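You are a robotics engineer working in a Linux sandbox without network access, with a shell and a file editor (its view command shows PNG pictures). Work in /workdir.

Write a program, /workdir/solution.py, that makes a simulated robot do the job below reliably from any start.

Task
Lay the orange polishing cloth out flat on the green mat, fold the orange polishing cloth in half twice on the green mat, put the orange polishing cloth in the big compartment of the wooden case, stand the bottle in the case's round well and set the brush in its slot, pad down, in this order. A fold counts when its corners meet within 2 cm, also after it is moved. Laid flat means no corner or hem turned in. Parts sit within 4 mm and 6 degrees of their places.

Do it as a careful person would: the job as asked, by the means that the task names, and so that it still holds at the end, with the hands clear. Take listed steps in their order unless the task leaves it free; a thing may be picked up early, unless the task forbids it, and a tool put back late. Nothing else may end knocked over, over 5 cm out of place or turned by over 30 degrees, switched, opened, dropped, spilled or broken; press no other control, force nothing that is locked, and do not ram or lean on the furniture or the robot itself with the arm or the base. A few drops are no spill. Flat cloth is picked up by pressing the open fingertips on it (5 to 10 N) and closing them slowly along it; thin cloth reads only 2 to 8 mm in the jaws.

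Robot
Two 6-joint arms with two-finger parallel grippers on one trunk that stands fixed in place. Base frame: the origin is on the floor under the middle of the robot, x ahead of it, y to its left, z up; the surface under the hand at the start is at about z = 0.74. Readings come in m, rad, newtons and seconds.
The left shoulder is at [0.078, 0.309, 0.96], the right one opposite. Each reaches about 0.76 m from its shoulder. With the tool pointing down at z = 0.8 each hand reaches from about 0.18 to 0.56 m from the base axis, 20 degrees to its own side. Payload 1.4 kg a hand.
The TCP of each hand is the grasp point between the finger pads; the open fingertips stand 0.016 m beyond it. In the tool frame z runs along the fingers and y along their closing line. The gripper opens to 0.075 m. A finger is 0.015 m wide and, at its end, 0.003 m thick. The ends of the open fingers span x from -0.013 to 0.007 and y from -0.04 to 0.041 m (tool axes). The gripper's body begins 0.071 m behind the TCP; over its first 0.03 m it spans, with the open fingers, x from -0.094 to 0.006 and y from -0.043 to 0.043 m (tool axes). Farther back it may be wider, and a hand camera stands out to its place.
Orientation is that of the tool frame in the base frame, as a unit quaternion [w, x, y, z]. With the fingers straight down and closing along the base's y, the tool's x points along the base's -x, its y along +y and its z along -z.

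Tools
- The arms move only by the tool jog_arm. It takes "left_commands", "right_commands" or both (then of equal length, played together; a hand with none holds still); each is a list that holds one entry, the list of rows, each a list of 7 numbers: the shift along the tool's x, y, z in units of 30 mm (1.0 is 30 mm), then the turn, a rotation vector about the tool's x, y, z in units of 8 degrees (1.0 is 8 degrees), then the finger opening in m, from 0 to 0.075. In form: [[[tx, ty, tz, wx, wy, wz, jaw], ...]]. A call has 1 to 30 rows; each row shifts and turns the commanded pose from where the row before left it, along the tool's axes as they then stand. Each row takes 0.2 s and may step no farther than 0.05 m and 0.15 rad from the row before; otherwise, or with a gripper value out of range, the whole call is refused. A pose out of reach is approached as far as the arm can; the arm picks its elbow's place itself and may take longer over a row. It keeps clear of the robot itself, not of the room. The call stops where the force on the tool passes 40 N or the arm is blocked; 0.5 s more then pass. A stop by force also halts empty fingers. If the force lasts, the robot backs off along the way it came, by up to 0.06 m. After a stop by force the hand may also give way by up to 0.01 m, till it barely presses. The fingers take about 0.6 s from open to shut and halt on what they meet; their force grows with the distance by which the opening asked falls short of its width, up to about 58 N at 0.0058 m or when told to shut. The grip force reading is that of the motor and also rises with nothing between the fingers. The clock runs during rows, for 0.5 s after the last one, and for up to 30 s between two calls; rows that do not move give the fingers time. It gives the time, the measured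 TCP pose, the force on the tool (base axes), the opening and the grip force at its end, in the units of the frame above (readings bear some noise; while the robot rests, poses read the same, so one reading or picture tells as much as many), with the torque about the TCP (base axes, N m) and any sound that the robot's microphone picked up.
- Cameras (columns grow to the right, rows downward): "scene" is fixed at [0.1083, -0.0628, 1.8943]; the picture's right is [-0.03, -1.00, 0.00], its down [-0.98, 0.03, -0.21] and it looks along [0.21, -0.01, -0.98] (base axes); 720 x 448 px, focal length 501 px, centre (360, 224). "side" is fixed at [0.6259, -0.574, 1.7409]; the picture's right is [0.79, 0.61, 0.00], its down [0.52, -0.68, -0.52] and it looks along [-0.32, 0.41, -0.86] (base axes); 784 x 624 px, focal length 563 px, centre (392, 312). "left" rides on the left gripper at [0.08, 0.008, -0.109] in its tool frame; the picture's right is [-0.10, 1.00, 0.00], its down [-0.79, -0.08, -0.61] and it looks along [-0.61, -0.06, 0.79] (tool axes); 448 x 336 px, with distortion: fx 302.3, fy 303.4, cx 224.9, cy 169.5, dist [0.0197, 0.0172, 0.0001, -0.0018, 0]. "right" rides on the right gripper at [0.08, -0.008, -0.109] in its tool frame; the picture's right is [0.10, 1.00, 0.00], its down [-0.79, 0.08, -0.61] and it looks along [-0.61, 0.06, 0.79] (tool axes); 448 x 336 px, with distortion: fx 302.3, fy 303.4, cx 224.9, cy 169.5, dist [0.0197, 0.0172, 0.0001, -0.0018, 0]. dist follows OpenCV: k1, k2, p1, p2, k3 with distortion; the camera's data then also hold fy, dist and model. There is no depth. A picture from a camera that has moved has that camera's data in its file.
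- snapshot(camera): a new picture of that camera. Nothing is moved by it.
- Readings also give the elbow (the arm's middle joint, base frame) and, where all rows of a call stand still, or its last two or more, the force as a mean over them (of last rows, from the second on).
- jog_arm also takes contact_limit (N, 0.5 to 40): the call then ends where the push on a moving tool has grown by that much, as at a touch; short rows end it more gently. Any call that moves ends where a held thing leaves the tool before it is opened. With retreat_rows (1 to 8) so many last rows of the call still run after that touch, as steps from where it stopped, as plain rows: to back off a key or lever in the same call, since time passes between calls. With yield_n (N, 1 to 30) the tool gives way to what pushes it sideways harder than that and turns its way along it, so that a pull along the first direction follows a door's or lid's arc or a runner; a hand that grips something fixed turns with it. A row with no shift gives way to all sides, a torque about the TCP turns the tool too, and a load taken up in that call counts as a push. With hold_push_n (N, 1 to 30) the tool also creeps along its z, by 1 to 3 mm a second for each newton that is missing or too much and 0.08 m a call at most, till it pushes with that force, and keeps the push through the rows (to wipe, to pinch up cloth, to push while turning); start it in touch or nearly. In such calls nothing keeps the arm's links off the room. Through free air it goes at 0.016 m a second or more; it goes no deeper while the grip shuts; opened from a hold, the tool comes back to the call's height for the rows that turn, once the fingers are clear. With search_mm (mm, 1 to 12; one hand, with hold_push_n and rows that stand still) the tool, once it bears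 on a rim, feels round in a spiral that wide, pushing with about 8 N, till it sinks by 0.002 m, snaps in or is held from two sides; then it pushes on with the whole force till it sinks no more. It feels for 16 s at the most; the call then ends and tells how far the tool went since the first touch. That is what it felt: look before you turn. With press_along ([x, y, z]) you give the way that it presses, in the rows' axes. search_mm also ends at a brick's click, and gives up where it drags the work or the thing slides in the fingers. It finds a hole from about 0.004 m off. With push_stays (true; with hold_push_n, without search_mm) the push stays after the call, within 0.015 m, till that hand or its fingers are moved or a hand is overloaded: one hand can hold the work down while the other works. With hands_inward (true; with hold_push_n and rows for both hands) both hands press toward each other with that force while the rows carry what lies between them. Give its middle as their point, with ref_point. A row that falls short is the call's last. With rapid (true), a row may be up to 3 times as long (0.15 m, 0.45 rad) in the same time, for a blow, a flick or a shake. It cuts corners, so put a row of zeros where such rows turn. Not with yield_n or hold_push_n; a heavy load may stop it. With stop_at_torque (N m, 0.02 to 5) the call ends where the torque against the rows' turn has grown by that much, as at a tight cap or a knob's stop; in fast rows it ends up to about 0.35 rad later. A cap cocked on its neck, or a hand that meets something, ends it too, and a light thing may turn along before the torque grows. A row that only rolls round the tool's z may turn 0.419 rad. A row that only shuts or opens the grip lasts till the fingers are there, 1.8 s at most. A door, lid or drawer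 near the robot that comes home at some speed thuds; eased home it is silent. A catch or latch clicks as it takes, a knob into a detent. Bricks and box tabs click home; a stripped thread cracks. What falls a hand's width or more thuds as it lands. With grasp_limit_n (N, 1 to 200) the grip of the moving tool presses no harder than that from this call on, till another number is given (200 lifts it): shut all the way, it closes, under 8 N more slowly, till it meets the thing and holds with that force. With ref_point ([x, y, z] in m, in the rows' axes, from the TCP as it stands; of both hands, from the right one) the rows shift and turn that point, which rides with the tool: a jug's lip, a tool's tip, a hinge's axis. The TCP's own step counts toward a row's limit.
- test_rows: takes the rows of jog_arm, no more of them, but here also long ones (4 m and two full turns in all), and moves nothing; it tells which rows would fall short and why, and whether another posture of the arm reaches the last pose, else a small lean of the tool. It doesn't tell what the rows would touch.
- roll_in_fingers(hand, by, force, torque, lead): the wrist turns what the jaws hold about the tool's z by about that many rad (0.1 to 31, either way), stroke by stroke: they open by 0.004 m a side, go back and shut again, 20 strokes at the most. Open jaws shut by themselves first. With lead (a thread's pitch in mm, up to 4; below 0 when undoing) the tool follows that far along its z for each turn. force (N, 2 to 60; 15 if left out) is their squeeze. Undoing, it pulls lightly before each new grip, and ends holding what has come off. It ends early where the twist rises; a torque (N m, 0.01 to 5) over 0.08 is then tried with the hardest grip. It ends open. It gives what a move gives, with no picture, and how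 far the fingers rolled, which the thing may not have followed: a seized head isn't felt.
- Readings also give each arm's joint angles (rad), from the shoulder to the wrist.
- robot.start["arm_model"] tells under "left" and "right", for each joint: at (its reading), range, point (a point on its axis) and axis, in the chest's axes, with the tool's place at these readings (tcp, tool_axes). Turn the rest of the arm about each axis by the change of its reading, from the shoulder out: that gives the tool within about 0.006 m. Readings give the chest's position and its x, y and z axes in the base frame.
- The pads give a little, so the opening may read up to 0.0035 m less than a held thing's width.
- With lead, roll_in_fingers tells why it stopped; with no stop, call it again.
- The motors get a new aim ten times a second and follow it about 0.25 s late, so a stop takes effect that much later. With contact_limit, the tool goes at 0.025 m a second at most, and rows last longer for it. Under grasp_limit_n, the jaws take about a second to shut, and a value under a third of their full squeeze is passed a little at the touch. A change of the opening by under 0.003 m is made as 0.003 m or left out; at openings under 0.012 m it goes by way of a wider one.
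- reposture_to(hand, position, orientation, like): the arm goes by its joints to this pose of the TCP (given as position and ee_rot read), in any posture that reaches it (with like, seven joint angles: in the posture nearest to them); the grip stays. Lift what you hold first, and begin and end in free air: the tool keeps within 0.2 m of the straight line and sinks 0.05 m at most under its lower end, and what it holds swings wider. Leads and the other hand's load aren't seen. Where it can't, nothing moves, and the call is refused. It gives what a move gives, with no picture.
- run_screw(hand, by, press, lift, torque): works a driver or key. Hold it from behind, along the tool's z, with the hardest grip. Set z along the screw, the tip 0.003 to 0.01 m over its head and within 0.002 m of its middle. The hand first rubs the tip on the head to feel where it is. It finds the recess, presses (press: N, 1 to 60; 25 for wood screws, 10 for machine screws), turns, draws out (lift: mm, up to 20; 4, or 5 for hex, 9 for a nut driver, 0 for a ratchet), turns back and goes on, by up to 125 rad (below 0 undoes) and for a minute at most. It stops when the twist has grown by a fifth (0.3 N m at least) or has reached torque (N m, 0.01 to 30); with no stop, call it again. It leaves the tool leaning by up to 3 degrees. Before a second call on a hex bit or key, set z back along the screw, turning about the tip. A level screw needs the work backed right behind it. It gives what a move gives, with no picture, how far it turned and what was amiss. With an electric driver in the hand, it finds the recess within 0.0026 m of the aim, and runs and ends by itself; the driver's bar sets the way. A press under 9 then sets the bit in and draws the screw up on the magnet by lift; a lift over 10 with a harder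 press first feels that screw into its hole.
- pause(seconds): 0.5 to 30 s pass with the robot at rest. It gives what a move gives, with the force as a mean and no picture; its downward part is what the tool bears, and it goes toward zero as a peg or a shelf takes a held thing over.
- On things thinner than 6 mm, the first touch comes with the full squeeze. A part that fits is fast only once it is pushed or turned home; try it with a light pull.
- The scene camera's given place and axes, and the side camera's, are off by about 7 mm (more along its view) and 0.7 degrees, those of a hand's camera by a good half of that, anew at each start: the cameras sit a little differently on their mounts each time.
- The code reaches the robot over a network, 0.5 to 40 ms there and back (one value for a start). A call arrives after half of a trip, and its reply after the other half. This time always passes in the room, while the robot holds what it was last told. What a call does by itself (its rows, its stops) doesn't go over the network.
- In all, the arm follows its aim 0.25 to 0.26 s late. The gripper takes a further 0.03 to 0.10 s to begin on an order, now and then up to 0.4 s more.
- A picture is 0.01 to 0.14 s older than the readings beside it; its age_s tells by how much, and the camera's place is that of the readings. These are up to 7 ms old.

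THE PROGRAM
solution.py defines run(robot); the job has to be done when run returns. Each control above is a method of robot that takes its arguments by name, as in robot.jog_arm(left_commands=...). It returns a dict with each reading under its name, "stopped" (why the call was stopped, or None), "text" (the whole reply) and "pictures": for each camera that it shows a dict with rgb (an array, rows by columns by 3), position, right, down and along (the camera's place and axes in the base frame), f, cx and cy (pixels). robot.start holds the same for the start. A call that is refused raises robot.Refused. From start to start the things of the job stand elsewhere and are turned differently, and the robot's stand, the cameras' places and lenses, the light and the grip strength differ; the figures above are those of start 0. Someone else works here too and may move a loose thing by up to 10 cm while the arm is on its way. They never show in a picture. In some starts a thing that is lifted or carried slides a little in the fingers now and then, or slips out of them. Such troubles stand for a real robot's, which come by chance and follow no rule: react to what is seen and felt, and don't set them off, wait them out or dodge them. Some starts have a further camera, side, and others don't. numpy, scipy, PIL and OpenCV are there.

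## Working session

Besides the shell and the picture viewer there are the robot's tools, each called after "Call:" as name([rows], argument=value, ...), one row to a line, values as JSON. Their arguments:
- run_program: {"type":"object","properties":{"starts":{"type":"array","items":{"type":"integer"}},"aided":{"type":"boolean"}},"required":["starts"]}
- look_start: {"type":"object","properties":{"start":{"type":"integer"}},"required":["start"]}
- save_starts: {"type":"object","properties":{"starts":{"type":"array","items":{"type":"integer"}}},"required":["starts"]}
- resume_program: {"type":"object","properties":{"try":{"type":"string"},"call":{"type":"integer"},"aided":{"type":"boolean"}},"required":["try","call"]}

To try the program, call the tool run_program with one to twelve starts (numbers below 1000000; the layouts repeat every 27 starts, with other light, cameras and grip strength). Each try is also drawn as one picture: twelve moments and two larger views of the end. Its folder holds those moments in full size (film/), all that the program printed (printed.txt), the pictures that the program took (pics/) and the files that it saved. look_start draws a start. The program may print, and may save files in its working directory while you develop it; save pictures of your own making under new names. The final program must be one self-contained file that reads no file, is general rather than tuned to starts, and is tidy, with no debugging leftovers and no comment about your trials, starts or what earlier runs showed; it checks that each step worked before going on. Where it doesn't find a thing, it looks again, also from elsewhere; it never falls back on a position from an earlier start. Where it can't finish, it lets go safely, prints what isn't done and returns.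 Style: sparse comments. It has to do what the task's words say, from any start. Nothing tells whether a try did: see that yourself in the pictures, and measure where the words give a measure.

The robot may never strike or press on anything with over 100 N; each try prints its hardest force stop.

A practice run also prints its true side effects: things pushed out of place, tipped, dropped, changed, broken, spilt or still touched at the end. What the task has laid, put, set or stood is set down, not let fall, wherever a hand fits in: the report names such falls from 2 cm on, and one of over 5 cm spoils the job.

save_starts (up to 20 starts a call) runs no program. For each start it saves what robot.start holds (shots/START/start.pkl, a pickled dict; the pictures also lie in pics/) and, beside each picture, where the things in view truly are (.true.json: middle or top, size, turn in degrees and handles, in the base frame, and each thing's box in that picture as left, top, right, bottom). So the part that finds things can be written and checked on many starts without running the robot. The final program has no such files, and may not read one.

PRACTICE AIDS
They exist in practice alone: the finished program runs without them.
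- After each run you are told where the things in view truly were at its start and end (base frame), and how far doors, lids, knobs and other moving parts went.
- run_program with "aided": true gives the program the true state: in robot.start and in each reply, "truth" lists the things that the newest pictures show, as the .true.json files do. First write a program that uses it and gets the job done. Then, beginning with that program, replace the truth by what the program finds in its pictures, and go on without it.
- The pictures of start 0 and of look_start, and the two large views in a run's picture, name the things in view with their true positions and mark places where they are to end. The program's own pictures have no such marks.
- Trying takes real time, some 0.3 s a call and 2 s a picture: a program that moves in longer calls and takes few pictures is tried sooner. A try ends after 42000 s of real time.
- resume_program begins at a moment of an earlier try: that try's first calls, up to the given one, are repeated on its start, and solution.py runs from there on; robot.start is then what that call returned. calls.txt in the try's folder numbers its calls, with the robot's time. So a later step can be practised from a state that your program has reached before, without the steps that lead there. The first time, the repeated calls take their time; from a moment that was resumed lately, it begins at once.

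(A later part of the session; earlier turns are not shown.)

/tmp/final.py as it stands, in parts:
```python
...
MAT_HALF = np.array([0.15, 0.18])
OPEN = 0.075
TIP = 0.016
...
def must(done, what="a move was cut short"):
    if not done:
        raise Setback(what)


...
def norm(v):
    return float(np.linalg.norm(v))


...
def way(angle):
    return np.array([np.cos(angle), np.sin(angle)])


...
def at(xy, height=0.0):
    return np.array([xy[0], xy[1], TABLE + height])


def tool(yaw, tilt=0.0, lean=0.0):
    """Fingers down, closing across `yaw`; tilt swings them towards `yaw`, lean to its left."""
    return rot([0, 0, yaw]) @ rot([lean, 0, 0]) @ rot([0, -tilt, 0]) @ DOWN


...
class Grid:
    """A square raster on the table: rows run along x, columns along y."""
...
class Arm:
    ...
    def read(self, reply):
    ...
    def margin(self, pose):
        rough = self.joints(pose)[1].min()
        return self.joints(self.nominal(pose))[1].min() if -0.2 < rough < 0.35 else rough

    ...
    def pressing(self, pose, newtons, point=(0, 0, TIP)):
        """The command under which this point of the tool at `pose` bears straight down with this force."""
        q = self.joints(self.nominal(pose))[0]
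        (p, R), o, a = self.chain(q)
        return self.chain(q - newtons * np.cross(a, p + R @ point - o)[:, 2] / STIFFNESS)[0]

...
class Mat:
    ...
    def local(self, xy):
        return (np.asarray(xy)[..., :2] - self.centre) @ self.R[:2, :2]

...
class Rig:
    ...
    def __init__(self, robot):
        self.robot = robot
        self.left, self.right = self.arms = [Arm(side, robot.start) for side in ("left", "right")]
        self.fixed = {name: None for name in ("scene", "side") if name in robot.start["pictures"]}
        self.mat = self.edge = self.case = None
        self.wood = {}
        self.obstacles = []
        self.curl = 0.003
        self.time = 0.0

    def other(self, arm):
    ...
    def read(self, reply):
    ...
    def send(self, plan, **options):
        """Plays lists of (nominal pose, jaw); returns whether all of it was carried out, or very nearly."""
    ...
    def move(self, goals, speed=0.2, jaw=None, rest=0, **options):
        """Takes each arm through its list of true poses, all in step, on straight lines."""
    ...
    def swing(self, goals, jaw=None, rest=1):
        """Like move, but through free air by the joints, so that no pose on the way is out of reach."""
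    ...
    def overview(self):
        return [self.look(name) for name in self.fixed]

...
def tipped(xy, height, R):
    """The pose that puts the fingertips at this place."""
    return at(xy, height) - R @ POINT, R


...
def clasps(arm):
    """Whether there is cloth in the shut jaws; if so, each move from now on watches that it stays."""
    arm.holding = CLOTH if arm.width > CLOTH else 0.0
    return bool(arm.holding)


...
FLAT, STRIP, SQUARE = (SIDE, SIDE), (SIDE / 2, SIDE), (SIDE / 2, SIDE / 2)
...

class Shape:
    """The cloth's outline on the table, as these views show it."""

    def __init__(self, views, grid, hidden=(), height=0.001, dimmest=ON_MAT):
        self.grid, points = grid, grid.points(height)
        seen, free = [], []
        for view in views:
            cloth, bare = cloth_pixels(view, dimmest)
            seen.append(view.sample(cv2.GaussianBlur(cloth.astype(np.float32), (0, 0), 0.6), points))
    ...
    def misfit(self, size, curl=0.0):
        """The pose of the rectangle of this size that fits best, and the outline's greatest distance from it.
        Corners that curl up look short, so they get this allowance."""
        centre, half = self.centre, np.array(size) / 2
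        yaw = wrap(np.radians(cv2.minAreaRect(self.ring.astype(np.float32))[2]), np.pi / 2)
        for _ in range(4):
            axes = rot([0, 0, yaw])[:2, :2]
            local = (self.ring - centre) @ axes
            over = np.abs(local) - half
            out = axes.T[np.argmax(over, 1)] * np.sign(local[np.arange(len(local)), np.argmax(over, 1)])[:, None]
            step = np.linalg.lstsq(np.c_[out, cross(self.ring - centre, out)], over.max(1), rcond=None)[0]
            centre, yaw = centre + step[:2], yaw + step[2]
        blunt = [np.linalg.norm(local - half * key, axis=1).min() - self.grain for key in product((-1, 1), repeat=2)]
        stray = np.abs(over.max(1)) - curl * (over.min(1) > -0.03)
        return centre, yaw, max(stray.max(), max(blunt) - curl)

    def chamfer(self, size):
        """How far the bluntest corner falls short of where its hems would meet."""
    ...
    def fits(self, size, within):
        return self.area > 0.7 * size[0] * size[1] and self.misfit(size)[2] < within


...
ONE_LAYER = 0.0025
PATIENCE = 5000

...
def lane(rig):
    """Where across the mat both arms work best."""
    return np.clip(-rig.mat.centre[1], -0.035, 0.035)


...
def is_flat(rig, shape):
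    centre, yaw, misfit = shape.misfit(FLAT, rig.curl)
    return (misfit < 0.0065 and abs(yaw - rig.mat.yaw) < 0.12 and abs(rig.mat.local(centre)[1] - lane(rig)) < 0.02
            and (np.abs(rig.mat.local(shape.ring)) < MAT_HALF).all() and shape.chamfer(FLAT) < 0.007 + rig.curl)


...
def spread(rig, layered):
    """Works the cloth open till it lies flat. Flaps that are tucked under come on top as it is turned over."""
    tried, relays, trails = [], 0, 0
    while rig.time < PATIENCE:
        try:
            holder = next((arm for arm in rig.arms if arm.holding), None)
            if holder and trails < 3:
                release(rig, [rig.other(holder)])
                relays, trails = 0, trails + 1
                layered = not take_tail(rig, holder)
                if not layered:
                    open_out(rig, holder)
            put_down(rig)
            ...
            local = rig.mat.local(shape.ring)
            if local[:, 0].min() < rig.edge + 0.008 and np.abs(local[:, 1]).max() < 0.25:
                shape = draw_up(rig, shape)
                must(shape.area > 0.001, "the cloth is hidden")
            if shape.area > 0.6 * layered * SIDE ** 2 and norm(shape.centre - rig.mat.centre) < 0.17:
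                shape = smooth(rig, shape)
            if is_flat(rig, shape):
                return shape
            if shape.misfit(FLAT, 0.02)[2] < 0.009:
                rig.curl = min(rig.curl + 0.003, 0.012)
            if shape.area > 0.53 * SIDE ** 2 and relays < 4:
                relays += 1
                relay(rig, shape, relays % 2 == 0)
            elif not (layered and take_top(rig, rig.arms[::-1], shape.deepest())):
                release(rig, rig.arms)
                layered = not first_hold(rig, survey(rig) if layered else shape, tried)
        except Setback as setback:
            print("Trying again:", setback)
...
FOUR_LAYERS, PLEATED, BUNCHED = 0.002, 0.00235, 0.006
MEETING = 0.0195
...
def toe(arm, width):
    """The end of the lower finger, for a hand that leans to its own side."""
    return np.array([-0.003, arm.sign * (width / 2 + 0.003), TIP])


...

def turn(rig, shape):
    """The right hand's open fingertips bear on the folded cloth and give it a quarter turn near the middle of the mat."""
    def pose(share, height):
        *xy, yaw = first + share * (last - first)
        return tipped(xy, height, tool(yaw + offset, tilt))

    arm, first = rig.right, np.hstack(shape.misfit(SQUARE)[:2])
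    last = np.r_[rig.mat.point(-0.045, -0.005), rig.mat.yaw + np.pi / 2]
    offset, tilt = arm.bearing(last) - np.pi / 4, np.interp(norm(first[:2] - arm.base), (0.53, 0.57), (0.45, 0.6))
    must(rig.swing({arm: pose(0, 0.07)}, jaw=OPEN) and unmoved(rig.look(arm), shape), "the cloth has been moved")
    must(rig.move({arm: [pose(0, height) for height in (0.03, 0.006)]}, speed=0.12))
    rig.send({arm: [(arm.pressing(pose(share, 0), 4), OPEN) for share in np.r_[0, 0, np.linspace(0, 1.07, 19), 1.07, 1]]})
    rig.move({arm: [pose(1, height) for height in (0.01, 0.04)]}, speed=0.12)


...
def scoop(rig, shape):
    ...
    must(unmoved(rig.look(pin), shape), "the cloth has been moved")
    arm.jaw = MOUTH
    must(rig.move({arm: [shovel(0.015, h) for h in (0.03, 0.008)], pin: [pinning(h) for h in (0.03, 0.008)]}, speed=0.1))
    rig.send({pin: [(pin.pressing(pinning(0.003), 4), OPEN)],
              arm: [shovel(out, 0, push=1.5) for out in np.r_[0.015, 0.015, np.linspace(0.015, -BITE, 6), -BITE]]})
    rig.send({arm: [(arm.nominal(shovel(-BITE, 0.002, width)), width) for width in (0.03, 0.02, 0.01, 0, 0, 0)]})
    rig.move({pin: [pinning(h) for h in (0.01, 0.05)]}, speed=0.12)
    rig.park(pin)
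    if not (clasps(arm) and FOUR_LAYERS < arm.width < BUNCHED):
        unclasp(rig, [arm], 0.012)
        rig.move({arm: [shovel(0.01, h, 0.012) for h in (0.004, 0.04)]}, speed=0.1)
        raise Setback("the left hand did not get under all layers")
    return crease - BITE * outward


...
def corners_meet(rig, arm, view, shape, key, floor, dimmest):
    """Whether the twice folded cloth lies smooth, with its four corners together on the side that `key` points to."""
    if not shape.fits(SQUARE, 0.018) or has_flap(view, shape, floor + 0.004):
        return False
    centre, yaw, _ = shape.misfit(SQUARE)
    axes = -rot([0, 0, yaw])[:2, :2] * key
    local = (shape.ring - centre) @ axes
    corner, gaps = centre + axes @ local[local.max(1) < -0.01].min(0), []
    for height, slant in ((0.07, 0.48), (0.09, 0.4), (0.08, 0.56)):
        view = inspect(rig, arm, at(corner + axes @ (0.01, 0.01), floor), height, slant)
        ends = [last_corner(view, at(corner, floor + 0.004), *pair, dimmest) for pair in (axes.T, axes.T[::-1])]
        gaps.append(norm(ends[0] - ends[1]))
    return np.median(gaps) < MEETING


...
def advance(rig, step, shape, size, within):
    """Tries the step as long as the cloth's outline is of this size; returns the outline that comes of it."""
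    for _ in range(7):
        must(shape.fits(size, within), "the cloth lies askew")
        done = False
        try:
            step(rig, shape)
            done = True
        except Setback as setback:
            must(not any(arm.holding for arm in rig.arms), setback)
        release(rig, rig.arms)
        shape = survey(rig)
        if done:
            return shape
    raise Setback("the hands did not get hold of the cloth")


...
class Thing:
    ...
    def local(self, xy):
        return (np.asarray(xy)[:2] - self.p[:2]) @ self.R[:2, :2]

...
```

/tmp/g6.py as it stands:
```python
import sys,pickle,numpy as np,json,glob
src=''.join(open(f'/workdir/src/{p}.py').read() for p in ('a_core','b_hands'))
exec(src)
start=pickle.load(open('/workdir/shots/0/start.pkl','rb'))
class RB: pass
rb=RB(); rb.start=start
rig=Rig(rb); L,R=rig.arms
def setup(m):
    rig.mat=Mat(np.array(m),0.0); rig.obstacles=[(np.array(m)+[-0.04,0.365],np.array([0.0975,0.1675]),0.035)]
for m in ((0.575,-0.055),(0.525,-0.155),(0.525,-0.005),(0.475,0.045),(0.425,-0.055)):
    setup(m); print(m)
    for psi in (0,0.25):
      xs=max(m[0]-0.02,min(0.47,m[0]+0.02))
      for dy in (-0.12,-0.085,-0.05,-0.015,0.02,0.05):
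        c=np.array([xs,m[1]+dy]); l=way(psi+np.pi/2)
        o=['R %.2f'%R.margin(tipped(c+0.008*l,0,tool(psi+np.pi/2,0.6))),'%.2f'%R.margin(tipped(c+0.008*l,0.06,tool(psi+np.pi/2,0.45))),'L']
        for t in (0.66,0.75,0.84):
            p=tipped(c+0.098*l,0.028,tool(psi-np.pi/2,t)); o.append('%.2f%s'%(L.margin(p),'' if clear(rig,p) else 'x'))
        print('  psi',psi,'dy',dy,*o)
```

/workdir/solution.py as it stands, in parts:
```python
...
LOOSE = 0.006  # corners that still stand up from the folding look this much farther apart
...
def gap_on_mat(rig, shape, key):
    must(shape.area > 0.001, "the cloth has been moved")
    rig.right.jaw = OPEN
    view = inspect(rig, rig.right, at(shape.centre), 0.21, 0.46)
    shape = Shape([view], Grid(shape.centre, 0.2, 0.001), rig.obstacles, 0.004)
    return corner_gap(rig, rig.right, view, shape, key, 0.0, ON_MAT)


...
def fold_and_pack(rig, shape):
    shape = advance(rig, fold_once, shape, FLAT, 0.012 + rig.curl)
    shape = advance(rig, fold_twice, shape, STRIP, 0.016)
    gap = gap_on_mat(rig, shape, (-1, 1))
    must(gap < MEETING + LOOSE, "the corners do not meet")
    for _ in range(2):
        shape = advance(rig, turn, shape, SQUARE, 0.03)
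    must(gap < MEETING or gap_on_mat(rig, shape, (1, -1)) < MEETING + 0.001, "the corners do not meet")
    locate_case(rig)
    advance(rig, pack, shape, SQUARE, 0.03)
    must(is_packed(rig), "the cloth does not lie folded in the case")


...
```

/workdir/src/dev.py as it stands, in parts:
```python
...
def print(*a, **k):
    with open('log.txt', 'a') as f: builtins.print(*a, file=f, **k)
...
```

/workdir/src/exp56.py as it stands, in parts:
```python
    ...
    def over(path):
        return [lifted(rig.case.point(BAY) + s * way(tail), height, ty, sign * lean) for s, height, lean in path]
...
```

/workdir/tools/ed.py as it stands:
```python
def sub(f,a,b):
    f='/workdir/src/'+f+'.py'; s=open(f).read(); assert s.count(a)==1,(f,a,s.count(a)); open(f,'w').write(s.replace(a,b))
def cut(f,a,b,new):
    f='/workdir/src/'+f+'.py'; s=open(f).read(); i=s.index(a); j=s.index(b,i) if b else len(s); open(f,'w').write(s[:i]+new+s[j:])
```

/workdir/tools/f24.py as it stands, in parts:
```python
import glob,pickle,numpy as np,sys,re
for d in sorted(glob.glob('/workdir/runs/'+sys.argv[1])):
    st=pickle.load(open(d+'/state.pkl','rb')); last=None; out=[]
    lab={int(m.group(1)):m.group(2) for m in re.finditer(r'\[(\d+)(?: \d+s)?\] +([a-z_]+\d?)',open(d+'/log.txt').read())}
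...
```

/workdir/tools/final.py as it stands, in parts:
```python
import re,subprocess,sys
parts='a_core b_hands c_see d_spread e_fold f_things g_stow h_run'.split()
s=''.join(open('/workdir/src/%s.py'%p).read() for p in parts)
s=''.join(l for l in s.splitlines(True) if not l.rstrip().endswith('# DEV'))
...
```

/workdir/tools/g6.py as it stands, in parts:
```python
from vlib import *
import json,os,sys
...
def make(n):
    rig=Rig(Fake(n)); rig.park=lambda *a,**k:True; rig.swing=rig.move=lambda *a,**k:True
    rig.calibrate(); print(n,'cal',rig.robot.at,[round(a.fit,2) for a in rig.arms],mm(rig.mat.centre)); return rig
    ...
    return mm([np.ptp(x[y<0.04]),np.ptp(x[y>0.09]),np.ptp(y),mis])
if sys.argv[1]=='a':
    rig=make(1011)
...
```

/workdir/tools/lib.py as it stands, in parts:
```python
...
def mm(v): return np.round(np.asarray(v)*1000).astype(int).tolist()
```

```bash
cd /workdir && python3 - <<'E'
exec(open('tools/ed.py').read())
sub('c_see', '''        Corners that curl up look short, so they get this allowance."""''', '''        Corners that curl up look short, so they get an allowance; a large one extends to the hems beside them."""''')
sub('c_see', '''        stray = np.abs(over.max(1)) - curl * (over.min(1) > -0.03)
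        return centre, yaw, max(stray.max(), max(blunt) - curl)''', '''        allowance = np.clip(curl - np.select([over.min(1) > -0.03, over.min(1) > -0.07], [0, 0.006], 0.015), 0, CURLED)
        return centre, yaw, max((np.abs(over.max(1)) - allowance).max(), max(blunt) - min(curl, CURLED))''')
sub('c_see', '''class Shape:''', '''CURLED, KINKED = 0.012, 0.018


class Shape:''')
sub('d_spread', '''    return (misfit < 0.0065 and abs(yaw - rig.mat.yaw) < 0.12 and abs(rig.mat.local(centre)[1] - lane(rig)) < 0.02
            and (np.abs(rig.mat.local(shape.ring)) < MAT_HALF).all() and shape.chamfer(FLAT) < 0.007 + rig.curl)''',
'''    return (misfit < 0.0065 and abs(yaw - rig.mat.yaw) < 0.12 and abs(rig.mat.local(centre)[1] - lane(rig)) < 0.02
            and (np.abs(rig.mat.local(shape.ring)) < MAT_HALF).all()
            and shape.chamfer(FLAT) < 0.007 + min(rig.curl, CURLED))''')
sub('d_spread', '''            if shape.misfit(FLAT, 0.02)[2] < 0.009:
                rig.curl = min(rig.curl + 0.003, 0.012)''', '''            if shape.misfit(FLAT, KINKED)[2] < 0.01:
                rig.curl = min(rig.curl + 0.003, KINKED)''')
sub('d_spread', '''    tried, relays, trails = [], 0, 0
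''', '''    tried, relays, trails = [], 0, 0
    rig.curl = max(rig.curl - 0.003, 0.003)
''')
sub('d_spread', 'PATIENCE = 5000', 'PATIENCE = 2900')
sub('a_core', '''        self.curl = 0.003
''', '''        self.curl = 0.003
        self.misses = 0
''')
sub('e_fold', '''def turn(rig, shape):''', '''def bearing_tilt(arm, xy):
    return np.interp(norm(xy - arm.base), (0.53, 0.57), (0.45, 0.6))


def flatten(rig, shape):
    """One fingertip pins the twice folded cloth while the other wipes out the ruck that the grip has left at its corners."""
    arm = rig.right
    centre, yaw, _ = shape.misfit(SQUARE)
    outward = way(yaw + 0.75 * np.pi)

    def pose(width, height):
        R = tool(yaw + np.pi / 4, bearing_tilt(arm, centre), 0.002 / width)
        return tipped(centre + (0.012 + width / 2) * outward, height, R)

    must(rig.swing({arm: pose(0.02, 0.07)}, jaw=0.02))
    must(rig.move({arm: [pose(0.02, height) for height in (0.03, 0.008)]}, speed=0.12))
    rig.send({arm: [(arm.pressing(pose(width, 0.003), 3, toe(arm, width)), width)
                    for width in np.r_[0.02, 0.02, np.linspace(0.02, OPEN, 12), OPEN, OPEN]]})
    rig.move({arm: [pose(OPEN, height) for height in (0.012, 0.05)]}, speed=0.12)


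def turn(rig, shape):''')
sub('e_fold', '''np.interp(norm(first[:2] - arm.base), (0.53, 0.57), (0.45, 0.6))''', '''bearing_tilt(arm, first[:2])''')
sub('e_fold', '''    if not (clasps(arm) and FOUR_LAYERS < arm.width < BUNCHED):''', '''    if not (clasps(arm) and FOUR_LAYERS - 0.0003 * max(rig.misses - 1, 0) < arm.width < BUNCHED):''')
sub('e_fold', '''    for _ in range(7):
        must(shape.fits(size''', '''    for misses in range(7):
        rig.misses = misses
        must(shape.fits(size''')
sub('e_fold', '''    corner, gaps = centre + axes @''', '''    open_end = local[local[:, 1] < local[:, 1].min() + 0.04]
    if np.ptp(open_end[:, 0]) > 0.1445 or np.ptp(local[:, 1]) > 0.1415:  # the upper half juts out and hides the lower corners
        return np.inf
    corner, gaps = centre + axes @''')
sub('e_fold', '''    must(gap < MEETING + LOOSE, "the corners do not meet")
''', '''    if gap > MEETING:
        shape = advance(rig, flatten, shape, SQUARE, 0.03)
        gap = gap_on_mat(rig, shape, (-1, 1))
    must(gap < MEETING + LOOSE, "the corners do not meet")
''')
sub('e_fold', '''  # the upper half juts out and hides the lower corners''', '''  # the upper half hides the lower corners''')
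E
python3 tools/final.py && grep -n "^def tool" -A6 solution.py && grep -n "^def tipped" -A6 solution.py && cd tools && cat lib.py | head -3 && cat > g7.py <<'E'
import sys; sys.argv=['','x']
src=open('g6.py').read().split("if sys.argv[1]")[0].replace('from vlib import *','import glob,pickle\nexec(open("../solution.py").read())\ndef mm(v): return np.round(np.asarray(v)*1000).astype(int).tolist()')
exec(src)
rig=make(1001)
for n in (193,357,420,573,628,1034,1645,2178,2753):
    rig.robot.at=n-1; sh=Shape(rig.overview(),Grid(rig.mat.centre,0.2,0.0015)); o=[]
    for rig.curl in (0.003,0.006,0.009,0.012,0.015,0.018): o.append(int(is_flat(rig,sh)))
    print(n,o)
class S:
    def __init__(s,c,y): s.c,s.y=np.array(c),y
    def misfit(s,z): return s.c,s.y,0
arm=rig.right
for c in ((0.36,-0.01),(0.36,0.065),(0.41,0.075),(0.41,-0.06),(0.45,0.065),(0.44,-0.06),(0.49,0.04)):
  for y in (-0.1,0.1):
    ms=[]; T=[]
    def mv(g,**k):
        for a,ps in g.items(): ms.extend(a.margin(p) for p in ([ps] if isinstance(ps,tuple) else ps))
        if not isinstance(ps,tuple): T.append(ps[0])
        return True
    rig.swing=rig.move=mv; rig.send=lambda p,**k:True
    flatten(rig,S(c,y)); p,R=T[-1]
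    print(c,y,'%.2f'%min(ms),[mm(p+R@[-0.003,k*OPEN/2,TIP]-at(c)) for k in(-1,1)])
E
timeout 60 python3 g7.py
```

```text
unused: []
2413 lines; long: [] False
72:def tool(yaw, tilt=0.0, lean=0.0):
73-    """Fingers down, closing across `yaw`; tilt swings them towards `yaw`, lean to its left."""
74-    return rot([0, 0, yaw]) @ rot([lean, 0, 0]) @ rot([0, -tilt, 0]) @ DOWN
75-
76-
77-def blend(a, b, t):
78-    return a[0] + (b[0] - a[0]) * t, a[1] @ rot(rotvec(a[1].T @ b[1]) * t)
673:def tipped(xy, height, R):
674-    """The pose that puts the fingertips at this place."""
675-    return at(xy, height) - R @ POINT, R
676-
677-
678-def tip(arm):
679-    p, R = arm.pose
import pickle,glob
_s=''.join(open('/workdir/src/%s.py'%p).read() for p in 'a_core b_hands c_see d_spread e_fold f_things g_stow'.split())
exec(_s)
1001 cal 51 [np.float64(0.21), np.float64(0.25)] [523, -4]
193 [1, 1, 1, 1, 1, 1]
357 [0, 0, 0, 1, 1, 1]
420 [0, 0, 0, 0, 0, 0]
573 [0, 0, 0, 1, 1, 1]
628 [0, 0, 0, 1, 1, 1]
1034 [0, 0, 0, 0, 0, 1]
1645 [0, 0, 0, 1, 1, 1]
2178 [0, 0, 0, 0, 1, 1]
2753 [0, 0, 0, 0, 0, 0]
(0.36, -0.01) -0.1 1.07 [[-2, 14, 14], [-49, 72, 16]]
(0.36, -0.01) 0.1 1.05 [[-5, 13, 14], [-63, 61, 16]]
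(0.36, 0.065) -0.1 0.78 [[-2, 14, 14], [-49, 72, 16]]
(0.36, 0.065) 0.1 0.83 [[-5, 13, 14], [-63, 61, 16]]
(0.41, 0.075) -0.1 0.53 [[-2, 14, 14], [-49, 72, 16]]
(0.41, 0.075) 0.1 0.57 [[-5, 13, 14], [-63, 61, 16]]
(0.41, -0.06) -0.1 1.10 [[-2, 14, 14], [-49, 72, 16]]
(0.41, -0.06) 0.1 1.06 [[-5, 13, 14], [-63, 61, 16]]
(0.45, 0.065) -0.1 0.44 [[-2, 14, 15], [-49, 72, 17]]
(0.45, 0.065) 0.1 0.44 [[-5, 13, 15], [-63, 61, 17]]
(0.44, -0.06) -0.1 0.97 [[-2, 14, 14], [-49, 72, 16]]
(0.44, -0.06) 0.1 0.94 [[-5, 13, 14], [-63, 61, 16]]
(0.49, 0.04) -0.1 0.45 [[-2, 14, 15], [-50, 72, 17]]
(0.49, 0.04) 0.1 0.43 [[-5, 13, 15], [-63, 60, 17]]
```

```bash
cd /workdir && grep -n "^PATIENCE" solution.py && grep -c "def flatten" solution.py && ls runs | tail -1
```

```text
1072:PATIENCE = 2900
1
270_start1011
```

```bash
cd /workdir && grep -n "PATIENCE" solution.py && python3 -c "import solution; print('ok')" && wc -l solution.py
```

```text
1072:PATIENCE = 2900
1499:    while rig.time < PATIENCE:
ok
2413 solution.py
```

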